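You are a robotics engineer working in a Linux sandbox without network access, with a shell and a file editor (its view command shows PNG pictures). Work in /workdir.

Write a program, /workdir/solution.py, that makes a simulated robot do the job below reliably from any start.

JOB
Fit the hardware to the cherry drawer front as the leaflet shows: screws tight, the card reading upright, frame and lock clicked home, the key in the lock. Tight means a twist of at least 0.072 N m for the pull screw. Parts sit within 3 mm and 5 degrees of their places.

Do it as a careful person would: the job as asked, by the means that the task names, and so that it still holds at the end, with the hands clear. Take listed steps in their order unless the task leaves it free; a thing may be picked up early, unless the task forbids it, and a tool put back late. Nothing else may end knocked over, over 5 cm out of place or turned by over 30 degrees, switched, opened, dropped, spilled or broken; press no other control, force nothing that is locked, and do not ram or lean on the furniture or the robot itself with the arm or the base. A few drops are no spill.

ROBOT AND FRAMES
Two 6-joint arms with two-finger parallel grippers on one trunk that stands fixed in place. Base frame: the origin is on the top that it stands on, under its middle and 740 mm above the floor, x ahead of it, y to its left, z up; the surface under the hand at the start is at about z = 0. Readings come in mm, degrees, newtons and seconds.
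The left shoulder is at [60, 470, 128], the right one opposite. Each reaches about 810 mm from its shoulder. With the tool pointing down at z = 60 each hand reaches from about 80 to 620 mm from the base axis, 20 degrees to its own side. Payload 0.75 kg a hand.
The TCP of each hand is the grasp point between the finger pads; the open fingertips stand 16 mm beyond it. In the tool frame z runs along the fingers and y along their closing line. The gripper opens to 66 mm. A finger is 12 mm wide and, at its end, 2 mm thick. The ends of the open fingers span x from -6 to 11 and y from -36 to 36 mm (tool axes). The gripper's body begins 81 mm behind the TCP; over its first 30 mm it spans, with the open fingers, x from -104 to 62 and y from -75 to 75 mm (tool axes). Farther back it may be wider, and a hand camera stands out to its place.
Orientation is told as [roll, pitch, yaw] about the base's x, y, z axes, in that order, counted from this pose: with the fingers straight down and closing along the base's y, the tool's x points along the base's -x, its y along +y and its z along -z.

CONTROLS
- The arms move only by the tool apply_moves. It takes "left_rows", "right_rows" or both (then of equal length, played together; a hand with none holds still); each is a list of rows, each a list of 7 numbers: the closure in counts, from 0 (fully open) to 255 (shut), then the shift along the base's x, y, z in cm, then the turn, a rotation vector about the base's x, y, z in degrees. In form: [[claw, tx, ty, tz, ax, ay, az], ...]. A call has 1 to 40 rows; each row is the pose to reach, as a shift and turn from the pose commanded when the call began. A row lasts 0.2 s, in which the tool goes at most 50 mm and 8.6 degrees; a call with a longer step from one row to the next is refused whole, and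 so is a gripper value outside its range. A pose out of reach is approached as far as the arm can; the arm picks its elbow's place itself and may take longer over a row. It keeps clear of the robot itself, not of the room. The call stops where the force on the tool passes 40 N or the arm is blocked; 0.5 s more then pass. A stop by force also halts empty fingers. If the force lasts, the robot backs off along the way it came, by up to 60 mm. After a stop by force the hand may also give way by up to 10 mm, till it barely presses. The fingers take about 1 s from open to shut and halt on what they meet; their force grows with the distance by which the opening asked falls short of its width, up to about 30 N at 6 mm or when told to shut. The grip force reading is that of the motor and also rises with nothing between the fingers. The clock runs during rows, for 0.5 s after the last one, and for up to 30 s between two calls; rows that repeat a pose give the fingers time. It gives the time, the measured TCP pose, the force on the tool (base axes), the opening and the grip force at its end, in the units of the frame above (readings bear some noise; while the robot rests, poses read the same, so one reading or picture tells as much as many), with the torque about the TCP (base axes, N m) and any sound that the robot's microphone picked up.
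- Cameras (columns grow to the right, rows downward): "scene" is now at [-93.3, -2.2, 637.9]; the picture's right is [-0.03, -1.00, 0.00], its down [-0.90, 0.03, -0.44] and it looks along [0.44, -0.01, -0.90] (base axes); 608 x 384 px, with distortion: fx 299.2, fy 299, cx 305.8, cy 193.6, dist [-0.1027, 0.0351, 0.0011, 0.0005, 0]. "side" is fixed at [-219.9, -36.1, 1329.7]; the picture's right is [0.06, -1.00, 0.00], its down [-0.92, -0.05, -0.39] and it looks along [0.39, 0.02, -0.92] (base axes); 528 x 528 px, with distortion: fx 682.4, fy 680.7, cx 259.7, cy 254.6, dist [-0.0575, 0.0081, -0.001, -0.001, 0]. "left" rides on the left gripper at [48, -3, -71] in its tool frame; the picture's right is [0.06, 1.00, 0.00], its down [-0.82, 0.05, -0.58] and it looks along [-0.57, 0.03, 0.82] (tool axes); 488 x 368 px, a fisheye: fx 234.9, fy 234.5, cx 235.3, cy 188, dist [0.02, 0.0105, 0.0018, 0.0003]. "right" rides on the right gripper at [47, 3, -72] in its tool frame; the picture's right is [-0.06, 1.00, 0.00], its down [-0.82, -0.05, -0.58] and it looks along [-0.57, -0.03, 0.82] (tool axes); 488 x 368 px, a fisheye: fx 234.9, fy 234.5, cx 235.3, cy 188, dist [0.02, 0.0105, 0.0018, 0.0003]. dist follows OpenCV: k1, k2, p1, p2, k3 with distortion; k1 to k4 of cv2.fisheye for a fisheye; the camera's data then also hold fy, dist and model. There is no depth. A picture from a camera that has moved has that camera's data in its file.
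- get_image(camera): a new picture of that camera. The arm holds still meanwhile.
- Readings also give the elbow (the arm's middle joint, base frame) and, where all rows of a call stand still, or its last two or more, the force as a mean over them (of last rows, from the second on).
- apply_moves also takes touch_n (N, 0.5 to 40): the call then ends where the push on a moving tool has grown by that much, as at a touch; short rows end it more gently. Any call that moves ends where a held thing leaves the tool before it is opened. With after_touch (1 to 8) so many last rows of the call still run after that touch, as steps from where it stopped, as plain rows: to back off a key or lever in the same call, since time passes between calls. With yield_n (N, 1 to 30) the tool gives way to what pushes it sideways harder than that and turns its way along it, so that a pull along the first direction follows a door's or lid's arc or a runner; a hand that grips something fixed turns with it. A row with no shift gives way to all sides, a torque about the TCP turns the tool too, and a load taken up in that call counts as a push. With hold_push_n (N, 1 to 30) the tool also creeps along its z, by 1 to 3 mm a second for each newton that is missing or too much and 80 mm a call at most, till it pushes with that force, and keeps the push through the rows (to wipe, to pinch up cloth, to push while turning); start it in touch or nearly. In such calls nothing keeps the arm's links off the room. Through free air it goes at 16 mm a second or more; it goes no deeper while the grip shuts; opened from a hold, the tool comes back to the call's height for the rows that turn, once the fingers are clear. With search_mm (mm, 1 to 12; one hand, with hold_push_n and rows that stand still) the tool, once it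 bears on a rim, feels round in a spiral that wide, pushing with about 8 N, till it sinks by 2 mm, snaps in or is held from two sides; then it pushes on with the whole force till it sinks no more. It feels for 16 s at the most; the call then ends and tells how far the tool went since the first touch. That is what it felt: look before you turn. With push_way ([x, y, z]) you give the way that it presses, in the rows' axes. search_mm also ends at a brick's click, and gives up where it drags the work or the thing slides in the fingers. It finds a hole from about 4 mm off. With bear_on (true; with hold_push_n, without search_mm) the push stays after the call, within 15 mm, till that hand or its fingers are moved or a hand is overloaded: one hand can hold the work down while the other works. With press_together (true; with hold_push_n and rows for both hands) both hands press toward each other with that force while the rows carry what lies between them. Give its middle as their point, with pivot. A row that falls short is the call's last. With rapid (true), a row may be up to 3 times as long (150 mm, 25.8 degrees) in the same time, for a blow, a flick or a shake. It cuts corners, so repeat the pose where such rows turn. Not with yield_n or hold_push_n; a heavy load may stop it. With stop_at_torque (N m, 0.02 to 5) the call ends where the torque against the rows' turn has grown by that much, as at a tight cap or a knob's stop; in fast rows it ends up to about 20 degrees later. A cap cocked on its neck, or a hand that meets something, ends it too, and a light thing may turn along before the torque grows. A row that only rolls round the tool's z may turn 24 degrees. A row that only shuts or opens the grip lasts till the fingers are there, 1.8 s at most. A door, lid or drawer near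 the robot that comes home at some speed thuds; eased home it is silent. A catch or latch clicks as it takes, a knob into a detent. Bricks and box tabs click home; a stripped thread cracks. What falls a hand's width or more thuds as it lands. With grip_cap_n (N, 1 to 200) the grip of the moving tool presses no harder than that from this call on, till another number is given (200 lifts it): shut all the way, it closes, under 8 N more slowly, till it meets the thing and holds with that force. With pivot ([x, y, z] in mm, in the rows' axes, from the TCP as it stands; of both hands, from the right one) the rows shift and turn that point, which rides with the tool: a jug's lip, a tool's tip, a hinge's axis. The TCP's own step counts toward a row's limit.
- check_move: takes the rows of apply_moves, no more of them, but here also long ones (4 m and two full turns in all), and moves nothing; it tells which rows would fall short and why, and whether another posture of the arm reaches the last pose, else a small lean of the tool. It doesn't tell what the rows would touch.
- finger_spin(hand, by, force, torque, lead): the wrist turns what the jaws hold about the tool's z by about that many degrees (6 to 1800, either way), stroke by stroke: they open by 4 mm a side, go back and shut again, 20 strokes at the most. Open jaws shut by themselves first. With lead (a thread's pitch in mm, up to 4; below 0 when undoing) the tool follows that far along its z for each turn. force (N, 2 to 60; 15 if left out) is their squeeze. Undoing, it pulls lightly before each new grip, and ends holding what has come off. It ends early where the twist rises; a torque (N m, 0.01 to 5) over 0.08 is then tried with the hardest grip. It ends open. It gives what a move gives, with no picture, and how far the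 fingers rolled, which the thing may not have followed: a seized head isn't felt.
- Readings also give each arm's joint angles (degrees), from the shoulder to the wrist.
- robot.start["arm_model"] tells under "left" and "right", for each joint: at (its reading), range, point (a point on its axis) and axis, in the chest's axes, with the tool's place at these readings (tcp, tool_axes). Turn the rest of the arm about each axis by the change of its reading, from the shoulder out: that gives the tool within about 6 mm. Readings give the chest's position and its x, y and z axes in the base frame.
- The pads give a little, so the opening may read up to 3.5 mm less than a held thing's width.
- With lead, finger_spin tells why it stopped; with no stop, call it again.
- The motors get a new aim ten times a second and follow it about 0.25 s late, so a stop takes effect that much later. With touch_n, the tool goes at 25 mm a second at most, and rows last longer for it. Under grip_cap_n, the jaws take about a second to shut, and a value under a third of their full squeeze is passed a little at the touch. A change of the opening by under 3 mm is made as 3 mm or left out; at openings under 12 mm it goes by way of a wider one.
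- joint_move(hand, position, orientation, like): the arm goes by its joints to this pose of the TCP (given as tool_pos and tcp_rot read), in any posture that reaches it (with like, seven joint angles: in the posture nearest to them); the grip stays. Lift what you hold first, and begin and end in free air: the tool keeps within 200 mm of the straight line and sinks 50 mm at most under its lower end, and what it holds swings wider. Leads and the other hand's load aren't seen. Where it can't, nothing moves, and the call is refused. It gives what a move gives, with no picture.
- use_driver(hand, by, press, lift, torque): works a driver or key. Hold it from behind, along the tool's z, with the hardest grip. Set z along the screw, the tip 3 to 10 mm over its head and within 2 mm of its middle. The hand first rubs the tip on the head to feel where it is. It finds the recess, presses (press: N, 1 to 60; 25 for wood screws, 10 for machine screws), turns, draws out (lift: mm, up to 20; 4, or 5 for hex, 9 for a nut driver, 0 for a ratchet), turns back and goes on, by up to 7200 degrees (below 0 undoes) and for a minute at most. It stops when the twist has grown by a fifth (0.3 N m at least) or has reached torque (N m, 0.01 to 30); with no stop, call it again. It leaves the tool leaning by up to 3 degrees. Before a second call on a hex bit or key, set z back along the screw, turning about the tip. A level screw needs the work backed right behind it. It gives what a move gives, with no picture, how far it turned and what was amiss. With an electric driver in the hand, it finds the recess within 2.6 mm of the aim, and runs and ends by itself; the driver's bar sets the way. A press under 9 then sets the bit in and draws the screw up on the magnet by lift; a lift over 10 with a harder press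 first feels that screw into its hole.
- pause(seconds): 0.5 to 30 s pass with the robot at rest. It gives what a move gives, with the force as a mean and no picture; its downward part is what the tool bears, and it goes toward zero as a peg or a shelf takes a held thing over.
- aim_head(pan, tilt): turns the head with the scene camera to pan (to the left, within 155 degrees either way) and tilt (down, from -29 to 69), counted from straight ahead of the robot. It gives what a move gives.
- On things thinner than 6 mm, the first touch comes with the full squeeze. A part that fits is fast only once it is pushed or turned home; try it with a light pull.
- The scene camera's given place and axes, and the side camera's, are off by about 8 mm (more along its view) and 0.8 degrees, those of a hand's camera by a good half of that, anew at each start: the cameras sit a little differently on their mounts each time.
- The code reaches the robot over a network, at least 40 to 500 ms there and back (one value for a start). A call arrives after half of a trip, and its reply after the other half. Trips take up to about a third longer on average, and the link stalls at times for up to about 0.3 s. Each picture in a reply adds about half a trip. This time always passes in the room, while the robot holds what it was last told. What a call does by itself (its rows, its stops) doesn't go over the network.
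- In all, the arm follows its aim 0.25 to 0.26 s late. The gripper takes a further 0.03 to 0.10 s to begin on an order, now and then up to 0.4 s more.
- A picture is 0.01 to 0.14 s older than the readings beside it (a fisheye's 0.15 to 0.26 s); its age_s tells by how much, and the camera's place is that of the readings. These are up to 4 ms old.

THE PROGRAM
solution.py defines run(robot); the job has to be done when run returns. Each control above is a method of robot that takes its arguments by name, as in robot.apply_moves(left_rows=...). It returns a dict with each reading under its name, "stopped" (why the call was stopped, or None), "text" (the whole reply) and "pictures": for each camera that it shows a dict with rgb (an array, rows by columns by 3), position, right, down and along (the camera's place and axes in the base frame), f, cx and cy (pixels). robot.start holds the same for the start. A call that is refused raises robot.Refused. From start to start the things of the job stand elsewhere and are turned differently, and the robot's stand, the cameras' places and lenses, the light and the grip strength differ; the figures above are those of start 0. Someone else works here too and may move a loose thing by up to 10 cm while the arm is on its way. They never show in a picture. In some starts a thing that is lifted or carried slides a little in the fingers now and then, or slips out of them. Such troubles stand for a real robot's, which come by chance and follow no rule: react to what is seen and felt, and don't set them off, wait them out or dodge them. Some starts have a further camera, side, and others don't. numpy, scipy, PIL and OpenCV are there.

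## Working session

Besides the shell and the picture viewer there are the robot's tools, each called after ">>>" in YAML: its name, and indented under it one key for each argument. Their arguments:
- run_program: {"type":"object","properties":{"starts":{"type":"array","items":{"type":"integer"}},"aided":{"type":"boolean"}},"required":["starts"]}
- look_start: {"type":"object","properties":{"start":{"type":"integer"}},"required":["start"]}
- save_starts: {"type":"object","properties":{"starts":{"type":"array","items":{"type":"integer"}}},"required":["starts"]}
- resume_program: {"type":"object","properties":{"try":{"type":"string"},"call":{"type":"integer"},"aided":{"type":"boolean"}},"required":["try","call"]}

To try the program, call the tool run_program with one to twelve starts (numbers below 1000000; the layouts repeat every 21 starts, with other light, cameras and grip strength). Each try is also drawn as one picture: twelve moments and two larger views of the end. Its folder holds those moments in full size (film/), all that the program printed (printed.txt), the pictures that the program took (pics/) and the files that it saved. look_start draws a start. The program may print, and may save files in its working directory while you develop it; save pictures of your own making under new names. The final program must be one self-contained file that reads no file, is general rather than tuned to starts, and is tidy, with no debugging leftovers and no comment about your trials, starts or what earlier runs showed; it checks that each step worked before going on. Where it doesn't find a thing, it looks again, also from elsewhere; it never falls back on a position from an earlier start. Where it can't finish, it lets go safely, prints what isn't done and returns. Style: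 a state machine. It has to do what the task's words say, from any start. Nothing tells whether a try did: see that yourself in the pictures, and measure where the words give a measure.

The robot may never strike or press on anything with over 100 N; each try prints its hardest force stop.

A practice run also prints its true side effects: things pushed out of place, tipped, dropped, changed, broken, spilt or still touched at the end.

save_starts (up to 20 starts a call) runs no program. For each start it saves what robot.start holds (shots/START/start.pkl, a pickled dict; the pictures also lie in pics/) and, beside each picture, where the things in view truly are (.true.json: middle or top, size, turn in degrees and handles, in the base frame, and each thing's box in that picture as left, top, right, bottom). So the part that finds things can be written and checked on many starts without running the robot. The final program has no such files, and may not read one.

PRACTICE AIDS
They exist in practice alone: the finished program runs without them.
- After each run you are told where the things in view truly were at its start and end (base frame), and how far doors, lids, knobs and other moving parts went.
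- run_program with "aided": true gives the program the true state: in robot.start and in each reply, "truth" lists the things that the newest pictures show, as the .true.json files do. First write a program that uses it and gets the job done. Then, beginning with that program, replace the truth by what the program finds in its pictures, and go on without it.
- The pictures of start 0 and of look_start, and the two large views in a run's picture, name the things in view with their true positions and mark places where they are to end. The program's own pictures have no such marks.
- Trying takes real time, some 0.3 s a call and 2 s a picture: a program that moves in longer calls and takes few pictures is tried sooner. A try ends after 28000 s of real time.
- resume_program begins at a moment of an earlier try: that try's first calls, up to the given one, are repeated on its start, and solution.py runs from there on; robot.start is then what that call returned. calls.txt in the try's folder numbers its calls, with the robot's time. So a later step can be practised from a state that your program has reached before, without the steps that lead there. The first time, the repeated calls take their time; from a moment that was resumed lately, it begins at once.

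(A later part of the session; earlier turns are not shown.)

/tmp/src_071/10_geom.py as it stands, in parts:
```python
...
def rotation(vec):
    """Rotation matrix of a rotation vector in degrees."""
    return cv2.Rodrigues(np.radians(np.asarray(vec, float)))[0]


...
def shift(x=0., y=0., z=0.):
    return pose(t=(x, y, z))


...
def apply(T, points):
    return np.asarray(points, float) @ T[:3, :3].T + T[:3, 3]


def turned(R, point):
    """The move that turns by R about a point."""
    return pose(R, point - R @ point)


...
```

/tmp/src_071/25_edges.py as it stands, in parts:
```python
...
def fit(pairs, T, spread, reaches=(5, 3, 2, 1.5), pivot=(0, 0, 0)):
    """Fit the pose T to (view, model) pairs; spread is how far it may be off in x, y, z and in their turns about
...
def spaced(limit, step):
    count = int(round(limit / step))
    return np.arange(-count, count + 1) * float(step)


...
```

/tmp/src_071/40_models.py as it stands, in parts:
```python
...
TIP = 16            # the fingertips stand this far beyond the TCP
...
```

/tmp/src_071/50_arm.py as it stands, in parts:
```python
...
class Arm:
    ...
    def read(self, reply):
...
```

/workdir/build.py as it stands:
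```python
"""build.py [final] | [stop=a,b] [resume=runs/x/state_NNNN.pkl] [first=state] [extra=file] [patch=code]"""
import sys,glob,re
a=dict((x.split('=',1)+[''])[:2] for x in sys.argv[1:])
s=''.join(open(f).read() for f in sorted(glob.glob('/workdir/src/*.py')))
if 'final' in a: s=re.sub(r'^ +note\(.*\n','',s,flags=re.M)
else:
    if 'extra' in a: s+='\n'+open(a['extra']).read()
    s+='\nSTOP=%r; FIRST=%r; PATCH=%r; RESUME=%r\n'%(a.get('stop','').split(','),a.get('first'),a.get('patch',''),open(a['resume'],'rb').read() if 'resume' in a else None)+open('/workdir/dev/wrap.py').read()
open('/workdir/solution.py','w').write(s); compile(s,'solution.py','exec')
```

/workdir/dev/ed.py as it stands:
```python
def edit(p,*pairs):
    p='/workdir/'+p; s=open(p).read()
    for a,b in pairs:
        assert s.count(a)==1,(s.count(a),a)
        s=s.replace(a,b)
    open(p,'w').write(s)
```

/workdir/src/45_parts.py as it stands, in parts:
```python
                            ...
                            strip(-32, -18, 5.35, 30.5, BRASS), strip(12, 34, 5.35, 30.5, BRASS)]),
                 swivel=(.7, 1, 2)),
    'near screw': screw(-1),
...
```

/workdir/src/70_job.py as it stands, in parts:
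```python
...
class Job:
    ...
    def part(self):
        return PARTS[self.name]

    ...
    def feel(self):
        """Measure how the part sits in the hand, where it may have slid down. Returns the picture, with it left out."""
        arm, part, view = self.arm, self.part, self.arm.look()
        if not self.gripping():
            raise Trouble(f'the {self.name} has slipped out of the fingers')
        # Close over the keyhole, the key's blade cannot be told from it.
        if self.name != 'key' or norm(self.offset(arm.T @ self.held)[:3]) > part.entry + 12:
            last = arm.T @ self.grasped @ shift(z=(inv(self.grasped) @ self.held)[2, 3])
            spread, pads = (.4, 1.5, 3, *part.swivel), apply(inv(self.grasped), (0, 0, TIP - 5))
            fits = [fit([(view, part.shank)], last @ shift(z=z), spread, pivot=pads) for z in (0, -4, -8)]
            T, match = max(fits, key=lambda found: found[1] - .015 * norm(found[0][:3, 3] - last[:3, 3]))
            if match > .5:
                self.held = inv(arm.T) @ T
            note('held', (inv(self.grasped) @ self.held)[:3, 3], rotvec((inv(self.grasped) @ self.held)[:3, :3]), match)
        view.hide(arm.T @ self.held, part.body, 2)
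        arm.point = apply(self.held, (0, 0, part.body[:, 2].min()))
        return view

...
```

```bash
cd /workdir && python3 - <<'EOF'
exec(open('dev/ed.py').read())
edit('src/70_job.py',
("""            spread, pads = (.4, 1.5, 3, *part.swivel), apply(inv(self.grasped), (0, 0, TIP - 5))
            fits = [fit([(view, part.shank)], last @ shift(z=z), spread, pivot=pads) for z in (0, -4, -8)]
""",
"""            pads = (*apply(inv(self.grasped), (0, 0, TIP - 5))[:2], part.body[:, 2].max() - 5.5)
            # The pull's round bar can roll between the pads.
            rolls, sway = (spaced(4, 4), .7) if self.name == 'pull' else ((0,), 1.5)
            fits = [fit([(view, part.shank)], last @ shift(z=z) @ turned(rotation((roll, 0, 0)), pads),
                        (.4, sway, 3, *part.swivel), pivot=pads) for z in (0, -4, -8) for roll in rolls]
"""))
edit('src/45_parts.py', ("swivel=(.7, 1, 2)),", "swivel=(4, 1, 1)),"))
EOF
cat src/50_arm.py; python3 build.py stop=fetch_driver
```

```text
# ---------------------------------------------------------------- arms

JOINTS = [0, 1, 3, 4, 5, 6]                     # the readings' third joint is fixed
STIFFNESS = np.array([1.9, 2.6, 4.3, .6, 1.6, .3])      # N m for each degree by which a joint trails its aim
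PLAY = np.array([.18, .95, .44, .17, .25, .14])          # degrees by which friction lets it trail
PLAY_OUT = np.array([0, .002, .0003, 0, 0, 0])          # how that grows for each mm of reach beyond 400
DROOP = np.array([0, -.003, 0, 0, 0, 0])                # degrees that the arm's own weight takes, for each mm
TRUST = np.array([.15, .4, .3, .3, .16, .3])             # weight of a torque reading against the aim as commanded
SHIFTS = box(*[spaced(.8, .1)] * 3)
CLAW_STEP = .259                                        # mm by which the fingers close for each count
WRIST = (0, 0, -200)                                    # the wrist's centre in tool axes


class Trouble(Exception):
    """A step did not work."""


class Arm:
    """One arm: its kinematics, its newest readings and its moves."""

    def __init__(self, robot, side):
        model, chest = robot.start['arm_model'][side], np.array(robot.start['chest position'])
        self.robot, self.side, self.claw, self.sounds = robot, side, 0, ''
        self.zero = np.array(model['at'])[JOINTS]
        self.points = np.array(model['point'])[JOINTS] + chest
        self.axes = np.array(model['axis'])[JOINTS]
        self.axes /= norm(self.axes, axis=1)[:, None]
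        u, _, vt = np.linalg.svd(np.array(model['tool_axes']).T)
        self.tool = pose(u @ vt, model['tcp'] + chest)
        self.shoulder = self.points[0, :2]
        self.point = np.zeros(3)    # the point that is steered, in tool axes
        self.load = 0.              # newtons that the hand carries
        self.lean = np.eye(3)       # the turn from the hand's orientation as read to that as seen
        self.leans = {}             # what that was at the newest look at each thing
        self.places = {}            # newest pose of each thing on the table, as this arm finds it
        self.read(robot.start)
        self.eye = inv(self.T) @ View(robot.start['pictures'][side]).T      # the camera in tool axes

    def read(self, reply):
        roll, pitch, yaw = reply[self.side + '_tcp_rot']
        R = rotation((0, 0, yaw)) @ rotation((0, pitch, 0)) @ rotation((roll, 0, 0)) @ DOWN
        self.T = pose(self.lean @ R, reply[self.side + '_tool_pos'])
        self.q = self.solve(self.as_read(self.T), np.array(reply[self.side + '_joint angles'])[JOINTS])
        self.width = reply[self.side + '_grip_width']
        self.reply = reply
        self.sounds += reply.get('heard') or ''
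        force = reply.get(self.side + '_mean force', reply[self.side + '_contact_force'])
        self.aim = self.q + self.droop(self.T) - self.give(self.q, WRIST, force, reply[self.side + '_moment'])

    def as_read(self, T):
        return pose(self.lean.T @ T[:3, :3], T[:3, 3])

    def tilt(self, R):
        """Take the hand to be turned by R from what was thought. Returns the correction."""
        fix = turned(R, self.T[:3, 3])
        self.lean, self.T = R @ self.lean, fix @ self.T
        return fix

    def level(self, T):
        """Correct the hand's orientation by a level thing that it sees at T. Returns the correction."""
        return self.tilt(rotation(np.degrees(np.cross(T[:3, 2], (0, 0, 1)))))

    def forward(self, q):
        """The tool's pose at these joint angles, and its change for a degree of each."""
        T, axes, points = np.eye(4), [], []
        for axis, point, angle in zip(self.axes, self.points, q - self.zero):
            axes.append(T[:3, :3] @ axis)
            points.append(apply(T, point))
            T = T @ turned(rotation(axis * angle), point)
        T = T @ self.tool
        return T, np.vstack([np.radians(np.cross(axes, T[:3, 3] - points)).T, np.transpose(axes)])

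    def rates(self, q, point):
        """How a point of the tool shifts, and how the tool turns, for a degree of each joint."""
        T, J = self.forward(q)
        return J[:3] + np.radians(np.cross(J[3:].T, T[:3, :3] @ point)).T, J[3:]

    def give(self, q, point, force, moment=(0, 0, 0)):
        """By how many degrees the joints give under a force at a point of the tool."""
        shifts, turns = self.rates(q, point)
        return (np.degrees(shifts.T @ force) / 1000 + turns.T @ moment) / STIFFNESS

    def solve(self, goal, q):
        for _ in range(15):
            T, J = self.forward(q)
            error = np.r_[goal[:3, 3] - T[:3, 3], rotvec(goal[:3, :3] @ T[:3, :3].T)]
            if norm(error) < .01:
                break
            step = np.linalg.solve(J.T @ J + 1e-4 * np.eye(6), J.T @ error)
            q = q + step / max(1, abs(step).max() / 20)
        return q

    def wrist(self, T):
        """The wrist's centre, counted from the shoulder."""
        return apply(self.as_read(T), WRIST) - self.points[1]

    def reach(self, T):
        return norm(self.wrist(T)[:2])

    def bearing(self, T):
        x, y, _ = self.wrist(T)
        return math.degrees(math.atan2(y, x))

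    def spare(self, T):
        """How much farther out the hand could go at this height."""
        return math.sqrt(max(606 ** 2 - self.wrist(T)[2] ** 2, 0)) - self.reach(T)

    def reachable(self, T):
        """The pose, leaned about the fingertips as far as it takes to bring the wrist within reach."""
        axis = rotation((0, 0, self.bearing(T)))[:, 1]
        return turned(rotation(axis * np.clip(self.spare(T) - 6, -60, 0) / 3.7), apply(T, (0, 0, TIP))) @ T

    def spin(self, T):
        """The last joint's angle for a hand that points down at T."""
        return wrap(heading(T) - self.bearing(T))

    def stretch(self, A, B, step):
        """Poses from A to B, slow at both ends, turning the way that the last joint can."""
        turn = wrap(heading(B) - heading(A))
        turn += 360 * round((self.spin(B) - self.spin(A) - turn) / 360)
        level = pose(rotation((0, 0, -turn)) @ B[:3, :3], B[:3, 3])
        count = int(1.5 * max(norm(B[:3, 3] - A[:3, 3]) / step, abs(turn) / 7.5,
                              norm(rotvec(level[:3, :3] @ A[:3, :3].T)) / 5)) + 2
        poses = []
        for f in np.arange(1, count + 1) / count:
            f = f * f * (3 - 2 * f)
            T = blend(A, level, f)
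            poses.append(pose(rotation((0, 0, turn * f)) @ T[:3, :3], T[:3, 3]))
        return poses

    def droop(self, T):
        return DROOP * self.reach(T)

    def band(self, q, T):
        """The middle and half the width of the range in which aims, counted from q, leave the joints at rest."""
        sag = self.give(q, WRIST, (0, 0, -self.load - .5))
        return self.droop(T) - sag, PLAY + PLAY_OUT * (self.reach(T) - 400) + abs(sag) / 5

    def aims(self, poses):
        """What to command so that the tool follows these poses: each joint is led by its friction's
        share, and eased back at the end so that it stays put."""
        q, lead, aims = self.q, np.zeros(6), [self.forward(self.aim)[0]]
        for T in map(self.reachable, poses):
            ahead = self.solve(self.as_read(T), q)
            middle, half = self.band(ahead, T)
            q, lead = ahead, np.clip(lead + 8 * (ahead - q), -.8 * half, .8 * half)
            last, aim = aims[-1], self.forward(q + middle + lead)[0]
            count = int(max(norm(aim[:3, 3] - last[:3, 3]) / 49, norm(rotvec(aim[:3, :3] @ last[:3, :3].T)) / 8.4)) + 1
            aims += [blend(last, aim, (i + 1) / count) for i in range(count)]
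        return aims[1:] + [aims[-1], self.forward(q + middle)[0]]

    def go(self, *goals, step=36):
        poses = [self.T]
        for goal in goals:
            poses += self.stretch(poses[-1], goal, step)
        self.send(self.aims(poses[1:]))

    def send(self, aims):
        stopped = play({self: aims})
        if stopped:
            raise Trouble(f'the {self.side} arm was stopped: ' + stopped.split(';')[0])

    def rise(self, height):
        """Lift the hand by this much, or as far as it gets."""
        if height > 0:
            play({self: self.aims(self.stretch(self.T, shift(z=height) @ self.T, 12))})

    def bend(self):
        """Draw the hand in by its joints if the arm is all but stretched, as rows may not get it out of there."""
        if self.spare(self.T) < 25:
            position = self.T[:3, 3] + rotation((0, 0, self.bearing(self.T))) @ (-50, 0, 15)
            self.read(self.robot.joint_move(hand=self.side, position=position.tolist(),
                                            orientation=self.reply[self.side + '_tcp_rot'],
                                            like=self.reply[self.side + '_joint angles']))

    def nudge(self, move, free=False):
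        """Move the working point straight by a few mm. Rows that turn are followed coarsely, so these only
        shift: each is the shift that, by the joints' play, brings the point nearest to its way.
        In free air, the outcome also tells where the aims lie."""
        middle, half = self.band(self.q, self.T)
        rates, way = self.rates(self.q, self.point)[0], inv(self.forward(self.q)[1])[:, :3]
        start, aim, gone = self.q, self.aim - middle - self.q, np.zeros(6)

        def eased():
            return np.linalg.lstsq(way / half[:, None], (gone - aim) / half, rcond=None)[0]

        count = int(norm(move) / 3) + 1
        rows = [eased()]
        for f in np.r_[[.3 / norm(move)] if norm(move) > 1.5 else [], np.arange(1, count + 1) / count]:
            row = rows[-1]
            for size in (10, 1):
                tries = row + SHIFTS * size
                strain = aim + tries @ way.T - gone
                turns = strain - np.clip(strain, -.9 * half, .9 * half)
                cost = (np.square((gone + turns) @ rates.T - f * np.asarray(move)).sum(1)
                        + 4 * np.square(turns[:, 1]) + .006 * np.square(strain / half).sum(1))
                row = tries[cost.argmin()]
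            gone = gone + turns[cost.argmin()]
            rows.append(row)
        rows = rows[1:] + [rows[-1]] * 2 + [eased()] * 2
        expected = self.aim + way @ rows[-1]
        self.send([shift(*row) @ self.forward(self.aim)[0] for row in rows])
        if free:
            expected += .25 * (self.q - start - gone)
        self.aim = expected + TRUST * (self.aim - expected)

    def push(self, move, force, rows=4, hold=3):
        """Shift the hand by a few mm while the working point presses straight down with this force."""
        goal = shift(*move) @ self.T
        q = self.solve(self.as_read(goal), self.q)
        middle, half = self.band(q, goal)
        strain = self.give(q, self.point, (0, 0, -force))
        aim = q + middle + strain + np.clip(4 * (strain + q - self.q), -half, half) * (force > 0)
        self.send([self.forward(self.aim + (aim - self.aim) * min(1, (i + 1) / rows))[0] for i in range(rows + hold)])

    def reaches(self, goal):
        """Whether the arm can come down to this pose without meeting the robot."""
        way = self.stretch(self.T, shift(z=120) @ goal, 100)[::-3][::-1] + [goal]
        rows = self.rows(self.forward(self.aim)[0], map(self.as_read, way))
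        return 'last pose' not in self.robot.check_move(**{self.side + '_rows': rows})['text']

    def rows(self, start, poses):
        return [[self.claw, *((T[:3, 3] - start[:3, 3]) / 10).tolist(), *rotvec(T[:3, :3] @ start[:3, :3].T).tolist()]
                for T in poses]

    def miss(self, goal):
        """How far the working point has to go for the hand to stand at this pose."""
        return apply(goal, self.point) - apply(self.T, self.point)

    def correct(self, goal, within, height):
        """Nudge away those parts of the miss (outward, sideways, up) that are too large. True if there were any."""
        axes = rotation((0, 0, self.bearing(self.T)))
        error = self.miss(goal) @ axes
        error *= abs(error) > (within, within, height)
        if error.any():
            self.nudge(axes @ error, free=True)
        return error.any()

    def settle(self, goal, within=.6, height=1., tries=5, lean=.9):
        """Correct the hand's pose till its readings are near the goal."""
        goal = self.reachable(goal)
        for _ in range(tries):
            if norm(self.miss(goal)) > 9 or norm(rotvec(goal[:3, :3] @ self.T[:3, :3].T)) > lean:
                self.go(goal, step=12)
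            elif not self.correct(goal, within, height):
                break

    def aim_claw(self, width):
        """Set the opening for the moves to come."""
        self.claw = int(np.clip(round((66 - width) / CLAW_STEP), 0, 255))

    def grip(self, width, **options):
        self.aim_claw(width)
        play({self: [self.forward(self.aim)[0]] * 2}, **options)

    def picture(self):
        reply = self.robot.get_image(camera=self.side)
        self.sounds += reply.get('heard') or ''
        view = View(reply['pictures'][self.side])
        view.T = self.T @ self.eye
        return view

    def look(self, view=None):
        """A picture from the hand's camera, with the fingers left out."""
        view = view or self.picture()
        for body in finger_bodies(self.width):
            view.hide(self.T, body, 2)
        return view

    def calibrate(self):
        """Find how the camera really sits on the hand, from the fingers at two openings."""
        pairs = []
        for width in (66, 42):
            self.grip(width)
            view = self.picture()
            view.T = self.eye
            pairs.append((view, finger_edges(self.width)))
        T = search(pairs, np.eye(4), spaced(20, 2), spaced(16, 2), spaced(24, 3), blur=3)
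        T, match = fit(pairs, T, (10, 10, 10, .4, .4, .4), (8, 5, 3, 2, 1.5))
        if match < .6:
            raise Trouble(f'the {self.side} camera does not show the fingers clearly')
        self.eye = inv(T) @ self.eye

    def vantage(self, point, yaw, height):
        """A hand pose, this high over a point, from which the camera sees it clear of the fingers."""
        T = hand_down(*point[:2], point[2] + height, yaw) @ shift((height + 71) * .3 - 48)
        T[:2, 3] -= (T[:2, 3] - self.shoulder) / self.reach(T) * max(0, 30 - self.spare(T))
        return T


def play(aims, **options):
    """Send lists of poses, counted from each arm's present aim, as rows. Returns why it was stopped."""
    last = {arm: arm.forward(arm.aim)[0] for arm in aims}
    length = max(len(poses) for poses in aims.values())
    for start in range(0, length, 40):
        rows = {}
        for arm, poses in aims.items():
            part = (poses + [poses[-1]] * length)[start:min(start + 40, length)]
            rows[arm.side + '_rows'], last[arm] = arm.rows(last[arm], part), part[-1]
        reply = arm.robot.apply_moves(**rows, **options)
        for arm in aims:
            arm.read(reply)
        if reply['stopped'] or 'out of reach' in reply['text']:
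            return reply['stopped'] or 'out of reach'
    return None
```

>>> run_program:
  starts: [66,43]
  aided: true

```text
start 66: the program ran to its end; ended at 331 s after 222 calls; force stops 0; side effects: none; picture: runs/073_start66/film.png
truly, at the start (base frame, mm): cherry drawer front middle [288.0, -52.0, 10.0], turned -87.0 degrees; pull backplate middle [198.0, 244.0, 26.0], turned -82.0 degrees; drawer pull middle [313.0, 261.0, 31.0], turned -82.0 degrees; label card middle [312.0, -425.0, 31.0], turned -101.0 degrees; lock ring middle [140.0, 235.0, 26.0], turned -82.0 degrees; drawer key middle [150.0, 176.0, 25.0], turned -82.0 degrees; pull screw middle [343.0, -302.0, 32.0], turned -79.0 degrees; pull screw middle [382.0, -295.0, 32.0], turned -79.0 degrees; card frame middle [259.0, 253.0, 16.0], turned -82.0 degrees; drawer lock middle [131.0, 295.0, 16.0], turned -82.0 degrees; electric cross screwdriver middle [467.0, -298.0, 159.0], turned -80.0 degrees; way bar (green end pushed in: it drives in; red: o middle [463.0, -299.0, 108.0], slid to 5.0 (shut -5.0, open 5.0); hardware board middle [224.0, 248.0, 14.0], turned -82.0 degrees; screw block middle [363.0, -298.0, 15.0], turned -79.0 degrees; electric cross screwdriver shaft middle [468.0, -298.0, 55.0], turned to -0.0 degrees (shut 0.0, open 360.0); tool block middle [476.0, -340.0, 35.0], turned -80.0 degrees
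truly, at the end (base frame, mm): cherry drawer front middle [270.0, -17.0, 10.0], turned 6.0 degrees; pull backplate middle [274.0, -50.0, 21.0], turned 6.0 degrees; drawer pull middle [274.0, -51.0, 37.0], turned 6.0 degrees; label card middle [312.0, -425.0, 31.0], turned -101.0 degrees; lock ring middle [140.0, 235.0, 26.0], turned -82.0 degrees; drawer key middle [150.0, 176.0, 25.0], turned -82.0 degrees; pull screw middle [214.0, -57.0, 24.0], turned -156.0 degrees; pull screw middle [333.0, -44.0, 24.0], turned 114.0 degrees; card frame middle [259.0, 253.0, 16.0], turned -82.0 degrees; drawer lock middle [131.0, 295.0, 16.0], turned -82.0 degrees; screw block middle [360.0, -301.0, 15.0], turned -78.0 degrees; way bar (green end pushed in: it drives in; red: o middle [463.0, -299.0, 108.0], slid to 5.0 (shut -5.0, open 5.0); electric cross screwdriver shaft middle [468.0, -298.0, 55.0], turned to -0.0 degrees (shut 0.0, open 360.0); electric cross screwdriver middle [467.0, -298.0, 159.0], turned -80.0 degrees; hardware board middle [224.0, 248.0, 14.0], turned -82.0 degrees; tool block middle [476.0, -340.0, 35.0], turned -80.0 degrees
truly, parts that move: way bar (green end pushed in: it drives in; red: o slides from -5 (shut) to 5 (open) mm: 5 at the start, 5 to 5 on the way, 5 at the end; electric cross screwdriver shaft turns from 0 (shut) to 360 (open) degrees: -0 at the start, -0 to -0 on the way, -0 at the end
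222 Not done: tightening, card, frame, ring, lock, key

start 43: the program ran to its end; ended at 322 s after 213 calls; force stops 0; side effects: none; picture: runs/073_start43/film.png
truly, at the start (base frame, mm): cherry drawer front middle [230.0, -6.0, 10.0], turned -100.0 degrees; pull backplate middle [402.0, 297.0, 26.0], turned -87.0 degrees; drawer pull middle [518.0, 303.0, 31.0], turned -87.0 degrees; label card middle [285.0, -395.0, 31.0], turned -99.0 degrees; lock ring middle [343.0, 295.0, 26.0], turned -87.0 degrees; drawer key middle [347.0, 235.0, 25.0], turned -87.0 degrees; pull screw middle [193.0, -251.0, 32.0], turned -101.0 degrees; pull screw middle [232.0, -259.0, 32.0], turned -101.0 degrees; card frame middle [463.0, 300.0, 16.0], turned -87.0 degrees; drawer lock middle [341.0, 355.0, 16.0], turned -87.0 degrees; hardware board middle [428.0, 298.0, 14.0], turned -87.0 degrees; electric cross screwdriver middle [377.0, -309.0, 159.0], turned -89.0 degrees; way bar (green end pushed in: it drives in; red: o middle [372.0, -309.0, 108.0], slid to 5.0 (shut -5.0, open 5.0); screw block middle [213.0, -255.0, 15.0], turned -101.0 degrees; electric cross screwdriver shaft middle [378.0, -309.0, 55.0], turned to -0.0 degrees (shut 0.0, open 360.0); drawer front leaflet middle [681.0, 56.0, 133.0], turned -88.0 degrees
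truly, at the end (base frame, mm): cherry drawer front middle [256.0, 0.0, 10.0], turned -5.0 degrees; pull backplate middle [253.0, -34.0, 21.0], turned -5.0 degrees; drawer pull middle [253.0, -33.0, 37.0], turned -5.0 degrees; label card middle [285.0, -395.0, 31.0], turned -99.0 degrees; lock ring middle [343.0, 295.0, 26.0], turned -87.0 degrees; drawer key middle [347.0, 235.0, 25.0], turned -87.0 degrees; pull screw middle [193.0, -29.0, 24.0], turned -170.0 degrees; pull screw middle [313.0, -39.0, 24.0], turned 10.0 degrees; card frame middle [463.0, 300.0, 16.0], turned -87.0 degrees; drawer lock middle [341.0, 355.0, 16.0], turned -87.0 degrees; screw block middle [211.0, -258.0, 15.0], turned -102.0 degrees; electric cross screwdriver shaft middle [378.0, -309.0, 55.0], turned to -0.0 degrees (shut 0.0, open 360.0); way bar (green end pushed in: it drives in; red: o middle [372.0, -309.0, 108.0], slid to 5.0 (shut -5.0, open 5.0); electric cross screwdriver middle [377.0, -309.0, 159.0], turned -89.0 degrees; tool block middle [379.0, -351.0, 35.0], turned -89.0 degrees; hardware board middle [428.0, 299.0, 14.0], turned -87.0 degrees
truly, parts that move: way bar (green end pushed in: it drives in; red: o slides from -5 (shut) to 5 (open) mm: 5 at the start, 5 to 5 on the way, 5 at the end; electric cross screwdriver shaft turns from 0 (shut) to 360 (open) degrees: -0 at the start, -0 to -0 on the way, -0 at the end
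213 Not done: tightening, card, frame, ring, lock, key
```

```bash
cd /workdir && cp -r src /tmp/src_074 && python3 build.py
```

```text
(no output)
```

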